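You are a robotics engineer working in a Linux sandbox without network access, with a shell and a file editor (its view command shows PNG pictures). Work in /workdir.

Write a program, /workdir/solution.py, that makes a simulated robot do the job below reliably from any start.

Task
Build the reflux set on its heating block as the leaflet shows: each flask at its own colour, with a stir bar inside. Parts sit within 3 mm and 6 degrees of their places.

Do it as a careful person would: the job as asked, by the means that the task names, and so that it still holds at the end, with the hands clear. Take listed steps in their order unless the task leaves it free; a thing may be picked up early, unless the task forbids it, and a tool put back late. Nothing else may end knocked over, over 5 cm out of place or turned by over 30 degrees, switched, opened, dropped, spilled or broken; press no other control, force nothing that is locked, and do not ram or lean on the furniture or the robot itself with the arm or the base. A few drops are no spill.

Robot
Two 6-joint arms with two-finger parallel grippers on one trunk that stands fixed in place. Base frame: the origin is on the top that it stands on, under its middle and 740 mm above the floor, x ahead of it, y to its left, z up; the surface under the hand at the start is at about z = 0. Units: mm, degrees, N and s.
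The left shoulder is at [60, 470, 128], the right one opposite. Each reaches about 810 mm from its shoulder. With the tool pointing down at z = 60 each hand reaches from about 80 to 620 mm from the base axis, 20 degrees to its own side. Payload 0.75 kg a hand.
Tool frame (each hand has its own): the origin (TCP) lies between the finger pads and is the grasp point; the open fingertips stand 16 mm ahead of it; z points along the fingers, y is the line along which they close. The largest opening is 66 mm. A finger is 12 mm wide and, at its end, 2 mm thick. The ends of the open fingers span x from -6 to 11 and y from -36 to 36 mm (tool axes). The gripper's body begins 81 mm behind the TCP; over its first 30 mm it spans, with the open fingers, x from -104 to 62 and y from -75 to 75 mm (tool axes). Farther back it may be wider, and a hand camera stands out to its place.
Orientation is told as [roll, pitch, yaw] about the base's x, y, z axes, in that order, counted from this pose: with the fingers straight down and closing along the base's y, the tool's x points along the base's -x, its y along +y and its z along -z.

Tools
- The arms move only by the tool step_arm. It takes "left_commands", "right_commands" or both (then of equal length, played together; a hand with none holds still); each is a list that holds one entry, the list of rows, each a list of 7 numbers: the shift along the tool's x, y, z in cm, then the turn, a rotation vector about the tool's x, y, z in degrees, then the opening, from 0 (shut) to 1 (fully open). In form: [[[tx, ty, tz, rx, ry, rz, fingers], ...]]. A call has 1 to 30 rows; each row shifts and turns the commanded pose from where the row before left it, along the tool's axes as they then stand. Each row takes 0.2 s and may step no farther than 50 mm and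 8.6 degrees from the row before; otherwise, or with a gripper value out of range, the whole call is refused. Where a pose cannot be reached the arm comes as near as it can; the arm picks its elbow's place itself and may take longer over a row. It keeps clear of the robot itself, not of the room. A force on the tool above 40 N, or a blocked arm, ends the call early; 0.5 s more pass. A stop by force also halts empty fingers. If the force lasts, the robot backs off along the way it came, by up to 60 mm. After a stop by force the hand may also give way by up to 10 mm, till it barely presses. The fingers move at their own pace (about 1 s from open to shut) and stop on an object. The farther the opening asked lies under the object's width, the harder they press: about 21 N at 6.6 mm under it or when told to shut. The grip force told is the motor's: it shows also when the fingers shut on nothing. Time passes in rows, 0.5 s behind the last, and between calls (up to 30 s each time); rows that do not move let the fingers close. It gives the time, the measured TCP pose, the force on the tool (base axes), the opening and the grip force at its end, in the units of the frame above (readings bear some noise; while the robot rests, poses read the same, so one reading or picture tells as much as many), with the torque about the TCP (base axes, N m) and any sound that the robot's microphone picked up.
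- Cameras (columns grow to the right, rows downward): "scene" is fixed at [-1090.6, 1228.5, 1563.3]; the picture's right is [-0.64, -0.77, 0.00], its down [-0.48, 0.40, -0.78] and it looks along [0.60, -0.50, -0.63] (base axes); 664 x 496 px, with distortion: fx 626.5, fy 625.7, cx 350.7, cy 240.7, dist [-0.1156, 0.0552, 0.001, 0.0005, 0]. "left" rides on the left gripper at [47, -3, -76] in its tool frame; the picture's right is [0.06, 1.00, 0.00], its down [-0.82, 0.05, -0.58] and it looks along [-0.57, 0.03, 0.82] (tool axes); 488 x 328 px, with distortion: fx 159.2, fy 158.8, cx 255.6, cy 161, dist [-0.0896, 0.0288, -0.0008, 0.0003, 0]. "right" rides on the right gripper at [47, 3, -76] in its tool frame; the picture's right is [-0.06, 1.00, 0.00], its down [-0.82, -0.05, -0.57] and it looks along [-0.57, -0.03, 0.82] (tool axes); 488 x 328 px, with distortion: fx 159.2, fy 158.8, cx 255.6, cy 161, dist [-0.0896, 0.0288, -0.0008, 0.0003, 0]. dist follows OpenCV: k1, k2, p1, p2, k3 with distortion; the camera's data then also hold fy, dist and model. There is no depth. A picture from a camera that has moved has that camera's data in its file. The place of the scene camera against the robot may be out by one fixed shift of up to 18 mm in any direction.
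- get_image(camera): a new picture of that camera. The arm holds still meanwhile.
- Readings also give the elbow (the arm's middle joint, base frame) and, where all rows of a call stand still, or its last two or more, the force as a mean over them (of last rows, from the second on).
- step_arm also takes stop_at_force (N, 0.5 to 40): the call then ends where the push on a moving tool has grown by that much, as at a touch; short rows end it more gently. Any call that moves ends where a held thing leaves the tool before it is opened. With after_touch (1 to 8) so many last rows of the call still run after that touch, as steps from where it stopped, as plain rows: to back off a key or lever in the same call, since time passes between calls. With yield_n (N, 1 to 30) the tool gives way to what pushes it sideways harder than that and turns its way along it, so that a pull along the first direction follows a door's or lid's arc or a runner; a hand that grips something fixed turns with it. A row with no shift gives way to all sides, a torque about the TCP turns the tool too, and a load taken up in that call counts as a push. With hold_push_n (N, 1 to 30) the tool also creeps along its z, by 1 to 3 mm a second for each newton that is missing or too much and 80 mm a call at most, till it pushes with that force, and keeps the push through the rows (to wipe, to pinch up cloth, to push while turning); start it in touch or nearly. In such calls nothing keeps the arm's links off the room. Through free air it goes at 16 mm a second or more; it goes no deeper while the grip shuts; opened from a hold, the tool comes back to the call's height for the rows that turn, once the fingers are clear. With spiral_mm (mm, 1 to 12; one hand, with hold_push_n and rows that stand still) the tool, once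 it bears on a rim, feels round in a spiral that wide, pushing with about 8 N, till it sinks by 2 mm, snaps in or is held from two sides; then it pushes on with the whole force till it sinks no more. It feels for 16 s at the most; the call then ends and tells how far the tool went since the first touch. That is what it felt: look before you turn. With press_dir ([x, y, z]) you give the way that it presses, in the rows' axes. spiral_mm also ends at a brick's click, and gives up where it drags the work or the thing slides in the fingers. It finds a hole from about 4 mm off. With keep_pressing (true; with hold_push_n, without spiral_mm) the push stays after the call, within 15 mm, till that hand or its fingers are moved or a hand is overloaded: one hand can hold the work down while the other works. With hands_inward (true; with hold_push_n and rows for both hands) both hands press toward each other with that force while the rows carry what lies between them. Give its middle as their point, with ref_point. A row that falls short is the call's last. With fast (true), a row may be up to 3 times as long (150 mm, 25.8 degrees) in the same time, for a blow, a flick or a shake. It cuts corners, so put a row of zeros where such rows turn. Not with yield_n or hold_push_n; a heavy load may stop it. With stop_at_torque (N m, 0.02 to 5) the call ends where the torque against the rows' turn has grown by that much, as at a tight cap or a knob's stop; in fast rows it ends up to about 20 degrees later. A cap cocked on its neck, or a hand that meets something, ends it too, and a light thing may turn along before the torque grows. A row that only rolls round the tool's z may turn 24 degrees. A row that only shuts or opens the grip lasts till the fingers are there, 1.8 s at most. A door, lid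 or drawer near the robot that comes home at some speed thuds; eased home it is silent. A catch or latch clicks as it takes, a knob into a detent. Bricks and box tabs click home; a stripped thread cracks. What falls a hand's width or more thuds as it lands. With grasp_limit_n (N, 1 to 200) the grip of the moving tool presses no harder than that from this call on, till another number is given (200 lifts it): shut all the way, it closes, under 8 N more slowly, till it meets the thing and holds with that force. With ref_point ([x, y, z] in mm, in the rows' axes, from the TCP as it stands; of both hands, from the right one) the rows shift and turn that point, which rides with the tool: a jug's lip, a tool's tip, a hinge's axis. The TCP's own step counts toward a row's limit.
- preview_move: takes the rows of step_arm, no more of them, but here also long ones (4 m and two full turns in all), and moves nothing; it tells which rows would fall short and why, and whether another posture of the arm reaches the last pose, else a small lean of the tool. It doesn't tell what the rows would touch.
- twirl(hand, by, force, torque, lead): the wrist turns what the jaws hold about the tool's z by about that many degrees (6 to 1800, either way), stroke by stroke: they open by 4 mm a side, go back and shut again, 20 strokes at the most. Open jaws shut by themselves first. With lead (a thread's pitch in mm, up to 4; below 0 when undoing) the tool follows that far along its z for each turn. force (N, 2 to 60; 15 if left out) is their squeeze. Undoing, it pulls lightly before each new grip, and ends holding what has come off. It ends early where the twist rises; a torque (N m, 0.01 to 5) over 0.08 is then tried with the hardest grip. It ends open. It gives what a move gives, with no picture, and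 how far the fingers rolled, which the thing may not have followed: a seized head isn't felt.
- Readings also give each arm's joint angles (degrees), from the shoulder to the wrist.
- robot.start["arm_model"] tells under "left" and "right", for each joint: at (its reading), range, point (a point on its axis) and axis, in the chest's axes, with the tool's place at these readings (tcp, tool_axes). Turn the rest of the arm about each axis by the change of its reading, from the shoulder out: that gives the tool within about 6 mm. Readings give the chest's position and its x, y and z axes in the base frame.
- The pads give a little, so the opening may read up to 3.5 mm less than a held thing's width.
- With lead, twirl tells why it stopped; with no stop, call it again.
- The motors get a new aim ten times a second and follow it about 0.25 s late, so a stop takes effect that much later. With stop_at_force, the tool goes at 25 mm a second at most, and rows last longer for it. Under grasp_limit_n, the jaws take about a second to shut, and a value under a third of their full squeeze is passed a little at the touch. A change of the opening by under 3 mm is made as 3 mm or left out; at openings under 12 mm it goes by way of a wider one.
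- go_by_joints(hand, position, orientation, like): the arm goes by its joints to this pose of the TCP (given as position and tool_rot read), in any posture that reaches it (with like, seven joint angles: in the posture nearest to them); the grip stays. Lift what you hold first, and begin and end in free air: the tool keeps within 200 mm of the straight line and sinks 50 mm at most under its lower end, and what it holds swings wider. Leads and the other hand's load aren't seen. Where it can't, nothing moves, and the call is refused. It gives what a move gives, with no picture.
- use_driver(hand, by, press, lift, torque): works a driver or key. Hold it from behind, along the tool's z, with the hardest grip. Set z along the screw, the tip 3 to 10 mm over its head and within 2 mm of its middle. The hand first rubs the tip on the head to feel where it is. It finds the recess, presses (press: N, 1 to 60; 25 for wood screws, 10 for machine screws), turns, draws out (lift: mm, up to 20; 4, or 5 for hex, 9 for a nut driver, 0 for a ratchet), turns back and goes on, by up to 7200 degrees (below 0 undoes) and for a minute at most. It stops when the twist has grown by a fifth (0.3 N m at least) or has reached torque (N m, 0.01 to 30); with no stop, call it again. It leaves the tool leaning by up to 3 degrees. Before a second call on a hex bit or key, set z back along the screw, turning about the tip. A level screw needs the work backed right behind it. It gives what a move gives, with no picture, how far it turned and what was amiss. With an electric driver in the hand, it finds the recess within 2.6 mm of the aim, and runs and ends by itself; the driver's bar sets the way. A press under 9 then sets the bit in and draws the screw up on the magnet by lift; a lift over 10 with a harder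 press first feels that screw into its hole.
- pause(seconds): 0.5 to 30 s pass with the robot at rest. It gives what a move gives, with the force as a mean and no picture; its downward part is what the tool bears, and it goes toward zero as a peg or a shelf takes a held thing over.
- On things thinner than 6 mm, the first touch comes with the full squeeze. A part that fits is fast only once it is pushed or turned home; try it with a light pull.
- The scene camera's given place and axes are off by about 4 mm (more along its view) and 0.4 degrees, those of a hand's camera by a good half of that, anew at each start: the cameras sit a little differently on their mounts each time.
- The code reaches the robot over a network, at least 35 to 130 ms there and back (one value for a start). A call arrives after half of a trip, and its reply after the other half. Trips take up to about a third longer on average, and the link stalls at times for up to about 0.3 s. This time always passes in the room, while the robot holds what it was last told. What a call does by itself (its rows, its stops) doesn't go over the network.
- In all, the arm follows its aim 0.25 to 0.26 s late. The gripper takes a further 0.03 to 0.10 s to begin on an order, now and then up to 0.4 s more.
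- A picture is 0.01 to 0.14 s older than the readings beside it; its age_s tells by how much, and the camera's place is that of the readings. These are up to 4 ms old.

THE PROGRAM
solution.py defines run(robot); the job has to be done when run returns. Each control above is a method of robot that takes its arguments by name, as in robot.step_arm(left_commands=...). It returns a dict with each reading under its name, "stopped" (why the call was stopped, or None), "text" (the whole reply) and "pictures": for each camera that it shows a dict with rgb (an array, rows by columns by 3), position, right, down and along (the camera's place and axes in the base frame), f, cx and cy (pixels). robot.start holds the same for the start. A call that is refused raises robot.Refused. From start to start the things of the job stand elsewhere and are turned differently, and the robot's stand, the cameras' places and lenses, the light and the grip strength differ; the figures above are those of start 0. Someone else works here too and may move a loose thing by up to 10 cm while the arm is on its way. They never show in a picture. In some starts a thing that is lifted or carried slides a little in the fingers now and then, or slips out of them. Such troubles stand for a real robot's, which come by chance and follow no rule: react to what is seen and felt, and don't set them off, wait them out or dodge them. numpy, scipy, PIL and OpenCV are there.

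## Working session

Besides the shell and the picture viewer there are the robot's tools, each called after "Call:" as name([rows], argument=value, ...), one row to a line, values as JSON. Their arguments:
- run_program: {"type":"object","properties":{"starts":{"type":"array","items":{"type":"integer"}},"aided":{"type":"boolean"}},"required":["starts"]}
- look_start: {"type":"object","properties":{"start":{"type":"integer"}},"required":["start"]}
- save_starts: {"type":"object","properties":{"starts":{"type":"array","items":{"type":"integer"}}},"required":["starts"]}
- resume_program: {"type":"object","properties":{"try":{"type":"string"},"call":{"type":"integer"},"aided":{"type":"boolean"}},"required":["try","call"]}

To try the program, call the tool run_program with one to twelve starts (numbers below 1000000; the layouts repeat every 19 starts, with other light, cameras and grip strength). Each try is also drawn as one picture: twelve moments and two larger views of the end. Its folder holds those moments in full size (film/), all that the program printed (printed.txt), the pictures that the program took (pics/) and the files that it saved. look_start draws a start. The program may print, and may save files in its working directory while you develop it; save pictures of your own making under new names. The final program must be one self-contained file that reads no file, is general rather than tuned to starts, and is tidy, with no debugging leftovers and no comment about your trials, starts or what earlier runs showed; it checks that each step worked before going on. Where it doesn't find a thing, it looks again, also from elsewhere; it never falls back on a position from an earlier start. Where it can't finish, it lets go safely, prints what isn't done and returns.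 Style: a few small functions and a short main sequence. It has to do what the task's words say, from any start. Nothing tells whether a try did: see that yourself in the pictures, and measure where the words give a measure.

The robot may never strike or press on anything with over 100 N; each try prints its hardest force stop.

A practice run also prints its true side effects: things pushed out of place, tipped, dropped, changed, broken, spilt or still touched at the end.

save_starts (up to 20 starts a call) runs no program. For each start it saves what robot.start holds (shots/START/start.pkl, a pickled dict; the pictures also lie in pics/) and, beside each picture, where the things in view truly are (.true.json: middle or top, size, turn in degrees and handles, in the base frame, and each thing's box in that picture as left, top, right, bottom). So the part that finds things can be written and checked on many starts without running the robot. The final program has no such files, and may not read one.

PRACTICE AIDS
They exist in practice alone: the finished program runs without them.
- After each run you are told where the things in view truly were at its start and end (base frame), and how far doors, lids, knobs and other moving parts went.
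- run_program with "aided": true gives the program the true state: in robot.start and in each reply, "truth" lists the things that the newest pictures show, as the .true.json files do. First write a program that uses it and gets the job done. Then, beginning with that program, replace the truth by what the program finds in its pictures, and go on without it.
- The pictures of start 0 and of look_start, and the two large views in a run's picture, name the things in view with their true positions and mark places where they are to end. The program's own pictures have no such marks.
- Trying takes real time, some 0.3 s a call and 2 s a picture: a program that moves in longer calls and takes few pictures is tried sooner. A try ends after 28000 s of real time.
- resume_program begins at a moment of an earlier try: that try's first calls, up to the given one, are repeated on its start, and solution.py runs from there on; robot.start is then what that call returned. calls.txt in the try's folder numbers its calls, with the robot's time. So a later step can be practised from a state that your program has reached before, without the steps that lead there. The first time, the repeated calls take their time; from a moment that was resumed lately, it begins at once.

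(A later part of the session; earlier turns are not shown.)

View /workdir/v/a.png

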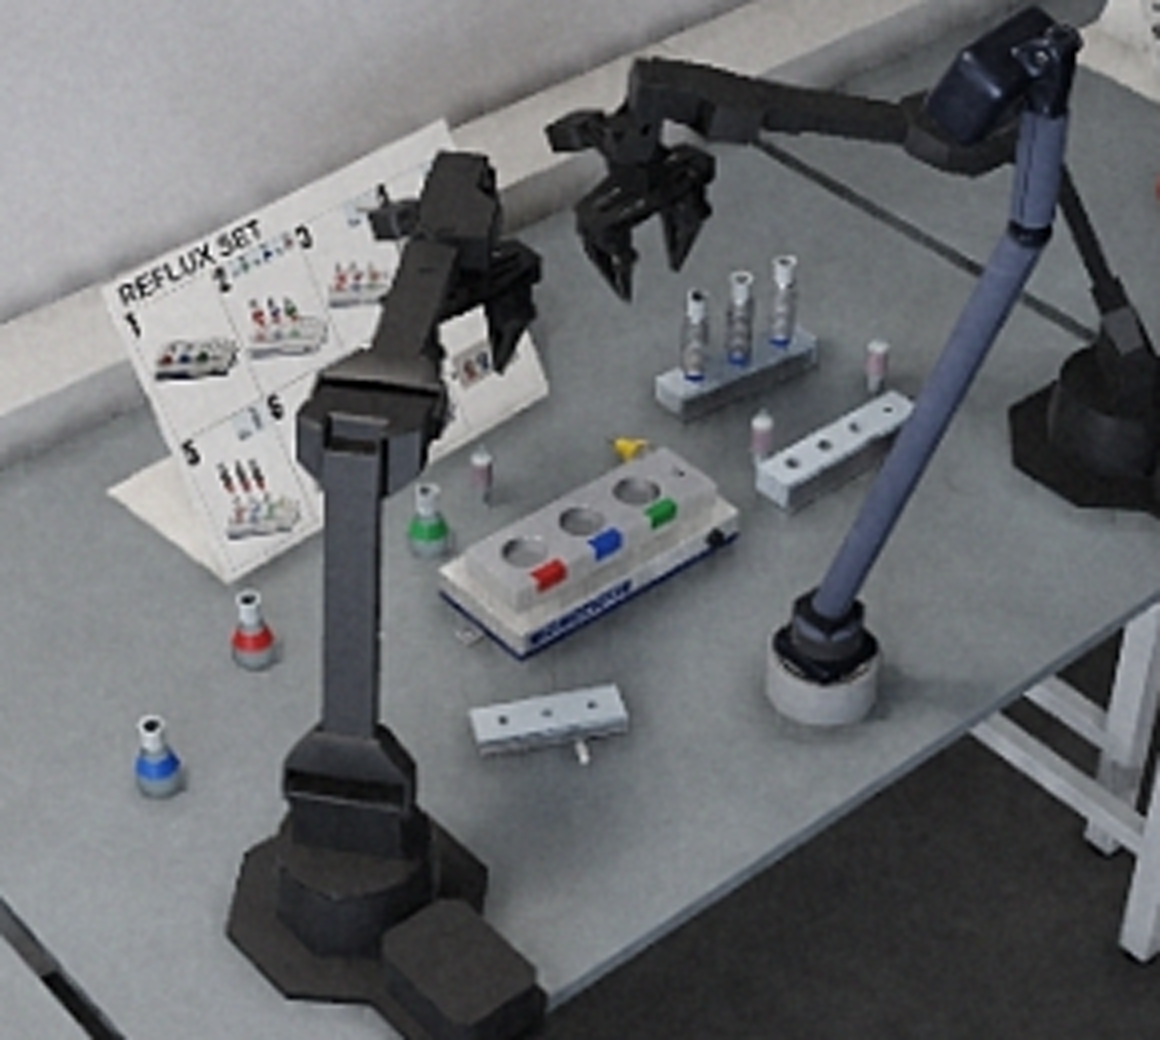

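View /workdir/v/b.png

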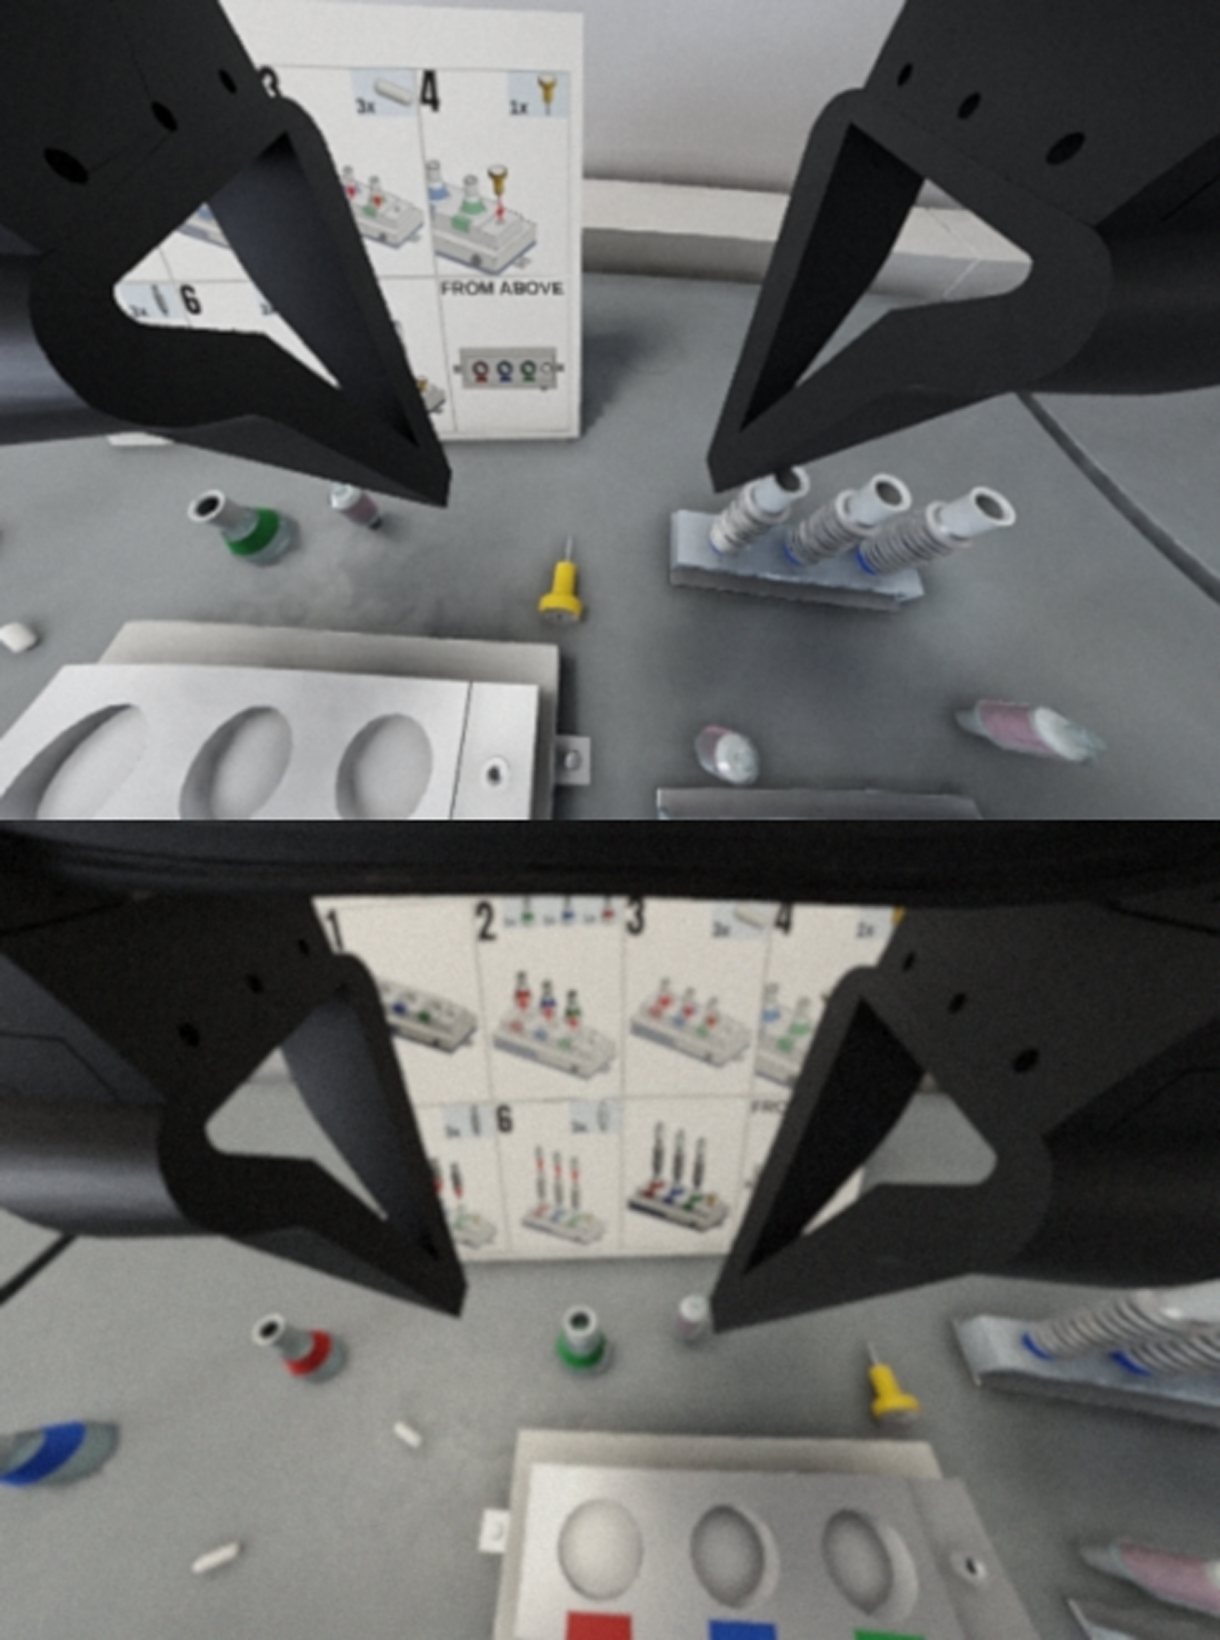

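```bash
cd /workdir; cat > lay.py <<'E'
import json,glob
def things(s):
    out={}
    for c in ['scene','left','right']:
        for t in json.load(open(f'shots/{s}/pics/000_{c}.true.json'))['things']:
            out[(t['name'],tuple(t.get('centre',t.get('top',[0]))))]=t
    return list(out.values())
if __name__=='__main__':
  for s in range(19):
    print('---',s)
    d={}
    for t in things(s):
        d.setdefault(t['name'],[]).append(t)
    for n in sorted(d):
        print('  %-20s'%n[:20],[int(x) for x in d[n][0]['size']],' '.join('(%d,%d,%d y%d t%d)'%(*t['centre'],t['yaw'],t['tilt']) for t in d[n]))
E
python3 lay.py
```

```text
--- 0
  air condenser        [28, 28, 120] (388,-200,70 y-96 t0) (382,-255,70 y-96 t0) (376,-309,70 y-96 t0)
  blue-banded flask    [42, 42, 68] (285,516,34 y126 t0)
  condenser stand      [177, 56, 30] (382,-255,15 y-96 t0)
  dial thermometer     [28, 28, 61] (367,-86,9 y-94 t77)
  green-banded flask   [42, 42, 68] (381,147,34 y-126 t0)
  guard tube           [22, 22, 68] (266,-178,34 y-111 t0) (400,67,34 y143 t0) (281,-356,34 y161 t0)
  guard tube stand     [188, 56, 34] (218,-240,17 y-90 t0)
  red-banded flask     [42, 42, 68] (363,362,34 y108 t0)
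  reflux leaflet       [420, 193, 265] (568,124,133 y-86 t0)
  short stir bar       [8, 8, 25] (231,376,4 y-156 t90) (312,271,4 y-27 t90)
  stir bar stand       [132, 56, 14] (123,216,7 y-116 t0)
--- 1
  air condenser        [28, 28, 120] (284,-149,70 y-86 t0) (288,-204,70 y-86 t0) (291,-259,70 y-86 t0)
  blue-banded flask    [42, 42, 68] (251,366,34 y98 t0)
  condenser stand      [177, 56, 30] (288,-204,15 y-86 t0)
  dial thermometer     [28, 28, 61] (387,-105,8 y-156 t77)
  green-banded flask   [42, 42, 68] (395,138,34 y-158 t0)
  guard tube           [22, 22, 68] (72,-187,34 y175 t0) (320,-355,34 y-111 t0)
  guard tube stand     [188, 56, 34] (168,-240,17 y-90 t0)
  red-banded flask     [42, 42, 68] (291,271,34 y-98 t0)
  reflux leaflet       [420, 193, 265] (557,55,133 y-90 t0)
  short stir bar       [8, 8, 25] (309,381,4 y142 t90) (12,222,4 y-33 t90) (225,216,4 y-98 t90)
  stir bar stand       [132, 56, 14] (158,300,7 y-90 t0)
--- 2
  air condenser        [28, 28, 120] (469,-59,70 y-111 t0) (449,-110,70 y-111 t0) (429,-161,70 y-111 t0)
  blue-banded flask    [42, 42, 68] (438,425,34 y-60 t0)
  condenser stand      [177, 56, 30] (449,-110,15 y-111 t0)
  dial thermometer     [28, 28, 61] (381,-88,9 y1 t77)
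  green-banded flask   [42, 42, 68] (473,175,34 y73 t0)
  guard tube           [22, 22, 68] (212,-252,34 y-54 t0) (475,91,34 y-42 t0) (241,-144,34 y93 t0)
  guard tube stand     [188, 56, 34] (286,-241,17 y-84 t0)
  red-banded flask     [42, 42, 68] (362,335,34 y-96 t0)
  short stir bar       [8, 8, 25] (258,390,18 y-90 t0) (113,282,4 y-174 t90) (155,121,4 y110 t90)
  stir bar stand       [132, 56, 14] (258,350,7 y-90 t0)
--- 3
  air condenser        [28, 28, 120] (419,-150,70 y-121 t0) (390,-197,70 y-121 t0) (362,-244,70 y-121 t0)
  blue-banded flask    [42, 42, 68] (375,370,34 y-124 t0)
  condenser stand      [177, 56, 30] (390,-197,15 y-121 t0)
  dial thermometer     [28, 28, 61] (198,-103,9 y-85 t77)
  green-banded flask   [42, 42, 68] (372,300,34 y-74 t0)
  guard tube           [22, 22, 68] (352,-327,34 y-28 t0) (240,-306,34 y110 t0) (439,-36,34 y134 t0)
  guard tube stand     [188, 56, 34] (268,-190,17 y-90 t0)
  red-banded flask     [42, 42, 68] (451,269,34 y-56 t0)
  short stir bar       [8, 8, 25] (137,324,4 y-168 t90) (388,234,4 y-89 t90) (202,231,4 y25 t90)
  stir bar stand       [132, 56, 14] (258,350,7 y-90 t0)
--- 4
  air condenser        [28, 28, 120] (434,-134,70 y-88 t0) (437,-189,70 y-88 t0) (439,-244,70 y-88 t0)
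  blue-banded flask    [42, 42, 68] (375,392,34 y144 t0)
  condenser stand      [177, 56, 30] (437,-189,15 y-88 t0)
  dial thermometer     [28, 28, 61] (302,-378,9 y-164 t77)
  green-banded flask   [42, 42, 68] (360,318,34 y-64 t0)
  guard tube           [22, 22, 68] (173,-282,34 y162 t0) (473,-13,34 y149 t0) (265,-65,34 y43 t0)
  guard tube stand     [188, 56, 34] (330,-228,17 y-85 t0)
  red-banded flask     [42, 42, 68] (438,252,34 y-133 t0)
  short stir bar       [8, 8, 25] (273,441,4 y-135 t90) (147,347,4 y174 t90) (295,278,4 y101 t90)
  stir bar stand       [132, 56, 14] (258,350,7 y-90 t0)
--- 5
  air condenser        [28, 28, 120] (445,-66,70 y-95 t0) (441,-121,70 y-95 t0) (437,-176,70 y-95 t0)
  blue-banded flask    [42, 42, 68] (368,488,34 y58 t0)
  condenser stand      [177, 56, 30] (441,-121,15 y-95 t0)
  dial thermometer     [28, 28, 61] (304,-333,9 y-142 t77)
  green-banded flask   [42, 42, 68] (336,270,34 y151 t1)
  guard tube           [22, 22, 68] (408,95,34 y-105 t0) (172,-232,34 y-164 t0) (224,-69,34 y-115 t0)
  guard tube stand     [188, 56, 34] (326,-193,17 y-102 t0)
  red-banded flask     [42, 42, 68] (412,257,34 y36 t0)
  short stir bar       [8, 8, 25] (118,286,4 y135 t90) (79,265,4 y-114 t90) (67,184,4 y142 t90)
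  stir bar stand       [132, 56, 14] (258,350,7 y-90 t0)
--- 6
  air condenser        [28, 28, 120] (318,-169,70 y-94 t0) (314,-224,70 y-94 t0) (310,-279,70 y-94 t0)
  blue-banded flask    [42, 42, 68] (366,293,34 y74 t0)
  condenser stand      [177, 56, 30] (314,-224,15 y-94 t0)
  dial thermometer     [28, 28, 61] (401,-197,9 y147 t77)
  green-banded flask   [42, 42, 68] (290,260,34 y73 t0)
  guard tube           [22, 22, 68] (398,-279,34 y-104 t0) (129,-322,34 y139 t0) (343,-52,34 y150 t0)
  guard tube stand     [188, 56, 34] (218,-240,17 y-90 t0)
  red-banded flask     [42, 42, 68] (325,372,34 y-98 t0)
  reflux leaflet       [420, 193, 265] (529,116,133 y-97 t0)
  short stir bar       [8, 8, 25] (216,366,4 y-21 t90) (117,223,18 y-94 t0) (237,230,4 y-48 t90)
--- 7
  air condenser        [28, 28, 120] (362,-209,70 y-79 t0) (373,-263,70 y-79 t0) (383,-317,70 y-79 t0)
  blue-banded flask    [42, 42, 68] (231,397,34 y96 t0)
  condenser stand      [177, 56, 30] (373,-263,15 y-79 t0)
  dial thermometer     [28, 28, 61] (484,-175,9 y-89 t77)
  green-banded flask   [42, 42, 68] (414,156,34 y34 t0)
  guard tube           [22, 22, 68] (182,-242,34 y-40 t0) (278,-156,34 y159 t0) (448,-223,34 y163 t0)
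  guard tube stand     [188, 56, 34] (268,-290,17 y-90 t0)
  red-banded flask     [42, 42, 68] (402,303,34 y-85 t0)
  reflux leaflet       [420, 193, 265] (617,-29,133 y-90 t0)
  short stir bar       [8, 8, 25] (412,79,4 y-33 t90)
  stir bar stand       [132, 56, 14] (168,214,7 y-72 t0)
--- 8
  air condenser        [28, 28, 120] (258,-169,70 y-78 t0) (270,-223,70 y-78 t0) (281,-277,70 y-78 t0)
  blue-banded flask    [42, 42, 68] (278,342,34 y-85 t0)
  condenser stand      [177, 56, 30] (270,-223,15 y-78 t0)
  dial thermometer     [28, 28, 61] (323,-345,9 y-12 t77)
  green-banded flask   [42, 42, 68] (368,90,34 y-119 t0)
  guard tube           [22, 22, 68] (-38,-134,11 y104 t90) (339,-66,34 y33 t0) (350,-166,34 y2 t0)
  guard tube stand     [188, 56, 34] (54,-200,17 y-76 t0)
  red-banded flask     [42, 42, 68] (360,284,34 y-63 t0)
  reflux leaflet       [420, 193, 265] (546,1,133 y-86 t0)
  short stir bar       [8, 8, 25] (219,329,4 y-176 t90) (236,215,4 y-123 t90) (75,198,4 y-168 t90)
--- 9
  air condenser        [28, 28, 120] (431,-79,70 y-107 t0) (416,-132,70 y-107 t0) (400,-185,70 y-107 t0)
  blue-banded flask    [42, 42, 68] (440,383,34 y84 t0)
  condenser stand      [177, 56, 30] (416,-132,15 y-107 t0)
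  dial thermometer     [28, 28, 61] (238,-390,8 y-91 t77)
  green-banded flask   [42, 42, 68] (360,234,34 y23 t0)
  guard tube           [22, 22, 68] (365,75,34 y107 t0) (178,-376,34 y-61 t0) (146,-140,34 y62 t0)
  guard tube stand     [188, 56, 34] (218,-240,17 y-90 t0)
  red-banded flask     [42, 42, 68] (322,360,34 y18 t0)
  short stir bar       [8, 8, 25] (251,409,4 y-176 t90) (298,294,4 y-56 t90) (301,230,4 y-31 t90)
  stir bar stand       [132, 56, 14] (208,300,7 y-90 t0)
--- 10
  air condenser        [28, 28, 120] (369,-263,70 y-65 t0) (392,-312,70 y-65 t0) (415,-362,70 y-65 t0)
  condenser stand      [177, 56, 30] (392,-312,15 y-65 t0)
  dial thermometer     [28, 28, 61] (98,-115,9 y2 t77)
  green-banded flask   [42, 42, 68] (505,192,34 y-170 t0)
  guard tube           [22, 22, 68] (410,79,34 y-55 t0) (400,-58,34 y-11 t0) (67,-259,34 y-5 t0)
  guard tube stand     [188, 56, 34] (140,-175,17 y-120 t0)
  red-banded flask     [42, 42, 68] (336,317,34 y175 t0)
  reflux leaflet       [420, 193, 265] (658,-92,133 y-88 t0)
  short stir bar       [8, 8, 25] (184,314,4 y37 t90) (419,125,4 y93 t90)
  stir bar stand       [132, 56, 14] (258,250,7 y-90 t0)
--- 11
  air condenser        [28, 28, 120] (374,-104,70 y-102 t0) (362,-158,70 y-102 t0) (351,-211,70 y-102 t0)
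  blue-banded flask    [42, 42, 68] (266,486,34 y-55 t0)
  condenser stand      [177, 56, 30] (362,-158,15 y-102 t0)
  dial thermometer     [28, 28, 61] (454,-215,8 y7 t77)
  green-banded flask   [42, 42, 68] (407,239,34 y91 t0)
  guard tube           [22, 22, 68] (451,43,34 y114 t0) (105,-70,11 y96 t90) (272,-307,34 y-23 t0)
  guard tube stand     [188, 56, 34] (168,-148,17 y-99 t0)
  red-banded flask     [42, 42, 68] (479,283,34 y-118 t0)
  short stir bar       [8, 8, 25] (146,282,4 y-85 t90) (75,272,4 y-16 t90) (186,238,4 y118 t90)
  stir bar stand       [132, 56, 14] (258,350,7 y-90 t0)
--- 12
  air condenser        [28, 28, 120] (393,-112,70 y-94 t0) (389,-167,70 y-94 t0) (385,-222,70 y-94 t0)
  blue-banded flask    [42, 42, 68] (308,513,34 y-42 t0)
  condenser stand      [177, 56, 30] (389,-167,15 y-94 t0)
  dial thermometer     [28, 28, 61] (212,-291,39 y164 t2)
  green-banded flask   [42, 42, 68] (426,206,34 y-25 t0)
  guard tube           [22, 22, 68] (426,-39,34 y-98 t0) (315,-193,34 y25 t0) (461,-144,34 y-62 t0)
  guard tube stand     [188, 56, 34] (163,-207,17 y-62 t0)
  red-banded flask     [42, 42, 68] (347,339,34 y-96 t0)
  short stir bar       [8, 8, 25] (402,435,4 y117 t90) (114,305,4 y50 t90) (99,207,4 y42 t90)
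  stir bar stand       [132, 56, 14] (258,350,7 y-90 t0)
--- 13
  air condenser        [28, 28, 120] (313,-190,70 y-79 t0) (323,-244,70 y-79 t0) (334,-298,70 y-79 t0)
  blue-banded flask    [42, 42, 68] (317,460,34 y88 t0)
  condenser stand      [177, 56, 30] (323,-244,15 y-79 t0)
  dial thermometer     [28, 28, 61] (61,-270,9 y-138 t77)
  green-banded flask   [42, 42, 68] (383,135,34 y-115 t0)
  guard tube           [22, 22, 68] (376,15,11 y88 t90) (335,-90,34 y175 t0) (419,-263,34 y-117 t0)
  guard tube stand     [188, 56, 34] (99,-233,17 y-60 t0)
  red-banded flask     [42, 42, 68] (338,257,34 y3 t0)
  short stir bar       [8, 8, 25] (381,318,4 y-4 t90) (304,297,4 y-100 t90) (150,152,4 y162 t90)
  stir bar stand       [132, 56, 14] (208,300,7 y-90 t0)
--- 14
  air condenser        [28, 28, 120] (310,-179,70 y-94 t0) (307,-234,70 y-94 t0) (303,-289,70 y-94 t0)
  blue-banded flask    [42, 42, 68] (426,466,34 y127 t0)
  condenser stand      [177, 56, 30] (307,-234,15 y-94 t0)
  dial thermometer     [28, 28, 61] (411,-219,9 y171 t77)
  green-banded flask   [42, 42, 68] (363,217,34 y-1 t0)
  guard tube           [22, 22, 68] (403,-265,34 y-91 t0) (112,-322,34 y-94 t0) (387,3,34 y54 t0)
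  guard tube stand     [188, 56, 34] (170,-249,17 y-105 t0)
  red-banded flask     [42, 42, 68] (375,335,34 y1 t0)
  reflux leaflet       [420, 193, 265] (571,16,133 y-89 t0)
  short stir bar       [8, 8, 25] (305,288,4 y-176 t90) (364,288,4 y63 t90) (384,155,4 y-159 t90)
--- 15
  air condenser        [28, 28, 120] (344,-172,70 y-94 t0) (340,-227,70 y-94 t0) (336,-282,70 y-94 t0)
  blue-banded flask    [42, 42, 68] (374,402,34 y-171 t0)
  condenser stand      [177, 56, 30] (340,-227,15 y-94 t0)
  dial thermometer     [28, 28, 61] (141,-268,9 y-18 t77)
  green-banded flask   [42, 42, 68] (385,82,34 y94 t0)
  guard tube           [22, 22, 68] (272,-174,34 y130 t0) (268,-221,11 y-90 t91) (353,-86,34 y16 t0)
  guard tube stand     [188, 56, 34] (218,-240,17 y-90 t0)
  red-banded flask     [42, 42, 68] (349,300,34 y-126 t0)
  reflux leaflet       [420, 193, 265] (542,118,133 y-87 t0)
  short stir bar       [8, 8, 25] (291,237,4 y-43 t90) (138,110,4 y-70 t90)
  stir bar stand       [132, 56, 14] (198,335,7 y-63 t0)
--- 16
  air condenser        [28, 28, 120] (453,-74,70 y-93 t0) (450,-129,70 y-93 t0) (448,-184,70 y-93 t0)
  blue-banded flask    [42, 42, 68] (325,461,34 y-156 t0)
  condenser stand      [177, 56, 30] (450,-129,15 y-93 t0)
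  dial thermometer     [28, 28, 61] (38,-270,9 y88 t77)
  green-banded flask   [42, 42, 68] (439,179,34 y-67 t0)
  guard tube           [22, 22, 68] (281,-188,11 y-130 t90) (413,-323,34 y-65 t0) (453,-290,34 y8 t0)
  guard tube stand     [188, 56, 34] (168,-208,17 y-124 t0)
  red-banded flask     [42, 42, 68] (336,388,34 y-66 t0)
  short stir bar       [8, 8, 25] (121,267,4 y-170 t90) (121,321,4 y47 t90) (275,246,4 y-51 t90)
  stir bar stand       [132, 56, 14] (258,350,7 y-90 t0)
--- 17
  air condenser        [28, 28, 120] (275,-209,70 y-91 t0) (274,-264,70 y-91 t0) (273,-319,70 y-91 t0)
  blue-banded flask    [42, 42, 68] (302,425,34 y88 t0)
  condenser stand      [177, 56, 30] (274,-264,15 y-91 t0)
  dial thermometer     [28, 28, 61] (331,-75,9 y136 t77)
  green-banded flask   [42, 42, 68] (321,141,34 y164 t0)
  guard tube           [22, 22, 68] (164,-124,28 y131 t45) (287,-70,34 y-42 t0) (282,13,34 y-114 t0)
  red-banded flask     [42, 42, 68] (348,269,34 y63 t0)
  reflux leaflet       [420, 193, 265] (556,14,133 y-91 t0)
  short stir bar       [8, 8, 25] (169,366,18 y-95 t0) (-15,267,4 y157 t90) (136,212,4 y111 t90)
  stir bar stand       [132, 56, 14] (166,326,7 y-95 t0)
--- 18
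  air condenser        [28, 28, 120] (339,-197,70 y-69 t0) (359,-249,70 y-69 t0) (378,-300,70 y-69 t0)
  blue-banded flask    [42, 42, 68] (457,424,34 y-32 t0)
  condenser stand      [177, 56, 30] (359,-249,15 y-69 t0)
  dial thermometer     [28, 28, 61] (330,-58,9 y6 t77)
  green-banded flask   [42, 42, 68] (334,235,34 y-48 t0)
  guard tube           [22, 22, 68] (394,120,34 y137 t0) (239,-354,34 y125 t0) (397,-51,34 y33 t0)
  red-banded flask     [42, 42, 68] (426,260,34 y132 t0)
  reflux leaflet       [420, 193, 265] (611,-37,133 y-96 t0)
  short stir bar       [8, 8, 25] (371,323,4 y99 t90) (148,196,4 y-99 t90) (284,265,4 y-46 t90)
  stir bar stand       [132, 56, 14] (208,300,7 y-90 t0)
```

```bash
cd /workdir; python3 -c "
import cv2, numpy as np, json
for g in range(5):
    ims=[]
    for s in range(g*4,min(g*4+4,19)):
        im=cv2.imread(f'shots/{s}/pics/000_scene.png')
        j=json.load(open(f'shots/{s}/pics/000_scene.json'))
        print(s,j['position'],j['along'],j['f'],im.shape)
        p=np.array([280,30,30])-np.array(j['position'])
        z=p@j['along'];u=int(j['cx']+j['f']*(p@j['right'])/z);v=int(j['cy']+j['f']*(p@j['down'])/z)
        c=cv2.getRectSubPix(im,(280,220),(u,v))
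        c=cv2.resize(c,None,fx=3,fy=3,interpolation=cv2.INTER_CUBIC)
        cv2.putText(c,str(s),(10,40),0,1.2,(0,0,255),2)
        ims.append(c)
    while len(ims)<4: ims.append(ims[0]*0)
    cv2.imwrite(f'v/g{g}.png',np.vstack([np.hstack(ims[:2]),np.hstack(ims[2:])]))
"
```

```text
0 [-1090.6, 1228.5, 1563.3] [0.5956, -0.4974, -0.6308] 626.5 (496, 664, 3)
1 [-312.8, 598.3, 673.0] [0.4839, -0.6486, -0.5875] 555.0 (496, 664, 3)
2 [-28.7, 561.9, 885.8] [0.2781, -0.539, -0.7951] 532.7 (496, 664, 3)
3 [-313.9, 504.8, 629.4] [0.6203, -0.5352, -0.5734] 537.2 (496, 664, 3)
4 [163.5, 709.0, 770.1] [0.1334, -0.6636, -0.7361] 438.5 (496, 664, 3)
5 [-347.6, 943.9, 970.4] [0.4327, -0.6351, -0.6399] 626.5 (496, 664, 3)
6 [-91.2, 21.2, 966.1] [0.3851, 0.0554, -0.9212] 520.3 (496, 664, 3)
7 [-743.4, -1458.0, 1298.3] [0.484, 0.6797, -0.5512] 626.5 (496, 664, 3)
8 [-448.7, 783.3, 989.3] [0.4488, -0.6257, -0.6381] 626.5 (496, 664, 3)
9 [163.0, -805.6, 526.6] [0.1186, 0.854, -0.5066] 494.7 (496, 664, 3)
10 [-172.3, -1291.5, 1060.0] [0.3043, 0.7674, -0.5644] 626.5 (496, 664, 3)
11 [-516.0, 1060.9, 1264.1] [0.4645, -0.5616, -0.6847] 626.5 (496, 664, 3)
12 [-259.0, 769.2, 1150.8] [0.427, -0.484, -0.7638] 626.5 (496, 664, 3)
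13 [-276.9, -505.7, 609.5] [0.5376, 0.5865, -0.6058] 498.5 (496, 664, 3)
14 [-138.6, -543.5, 1197.7] [0.3074, 0.4031, -0.862] 626.5 (496, 664, 3)
15 [-137.1, 54.3, 1361.0] [0.2467, -0.001, -0.9691] 626.5 (496, 664, 3)
16 [-136.2, -800.3, 994.8] [0.3072, 0.6182, -0.7235] 626.5 (496, 664, 3)
17 [-319.0, 994.3, 1396.5] [0.3018, -0.5536, -0.7762] 626.5 (496, 664, 3)
18 [-130.2, -803.7, 1008.2] [0.3012, 0.6358, -0.7106] 626.5 (496, 664, 3)
```

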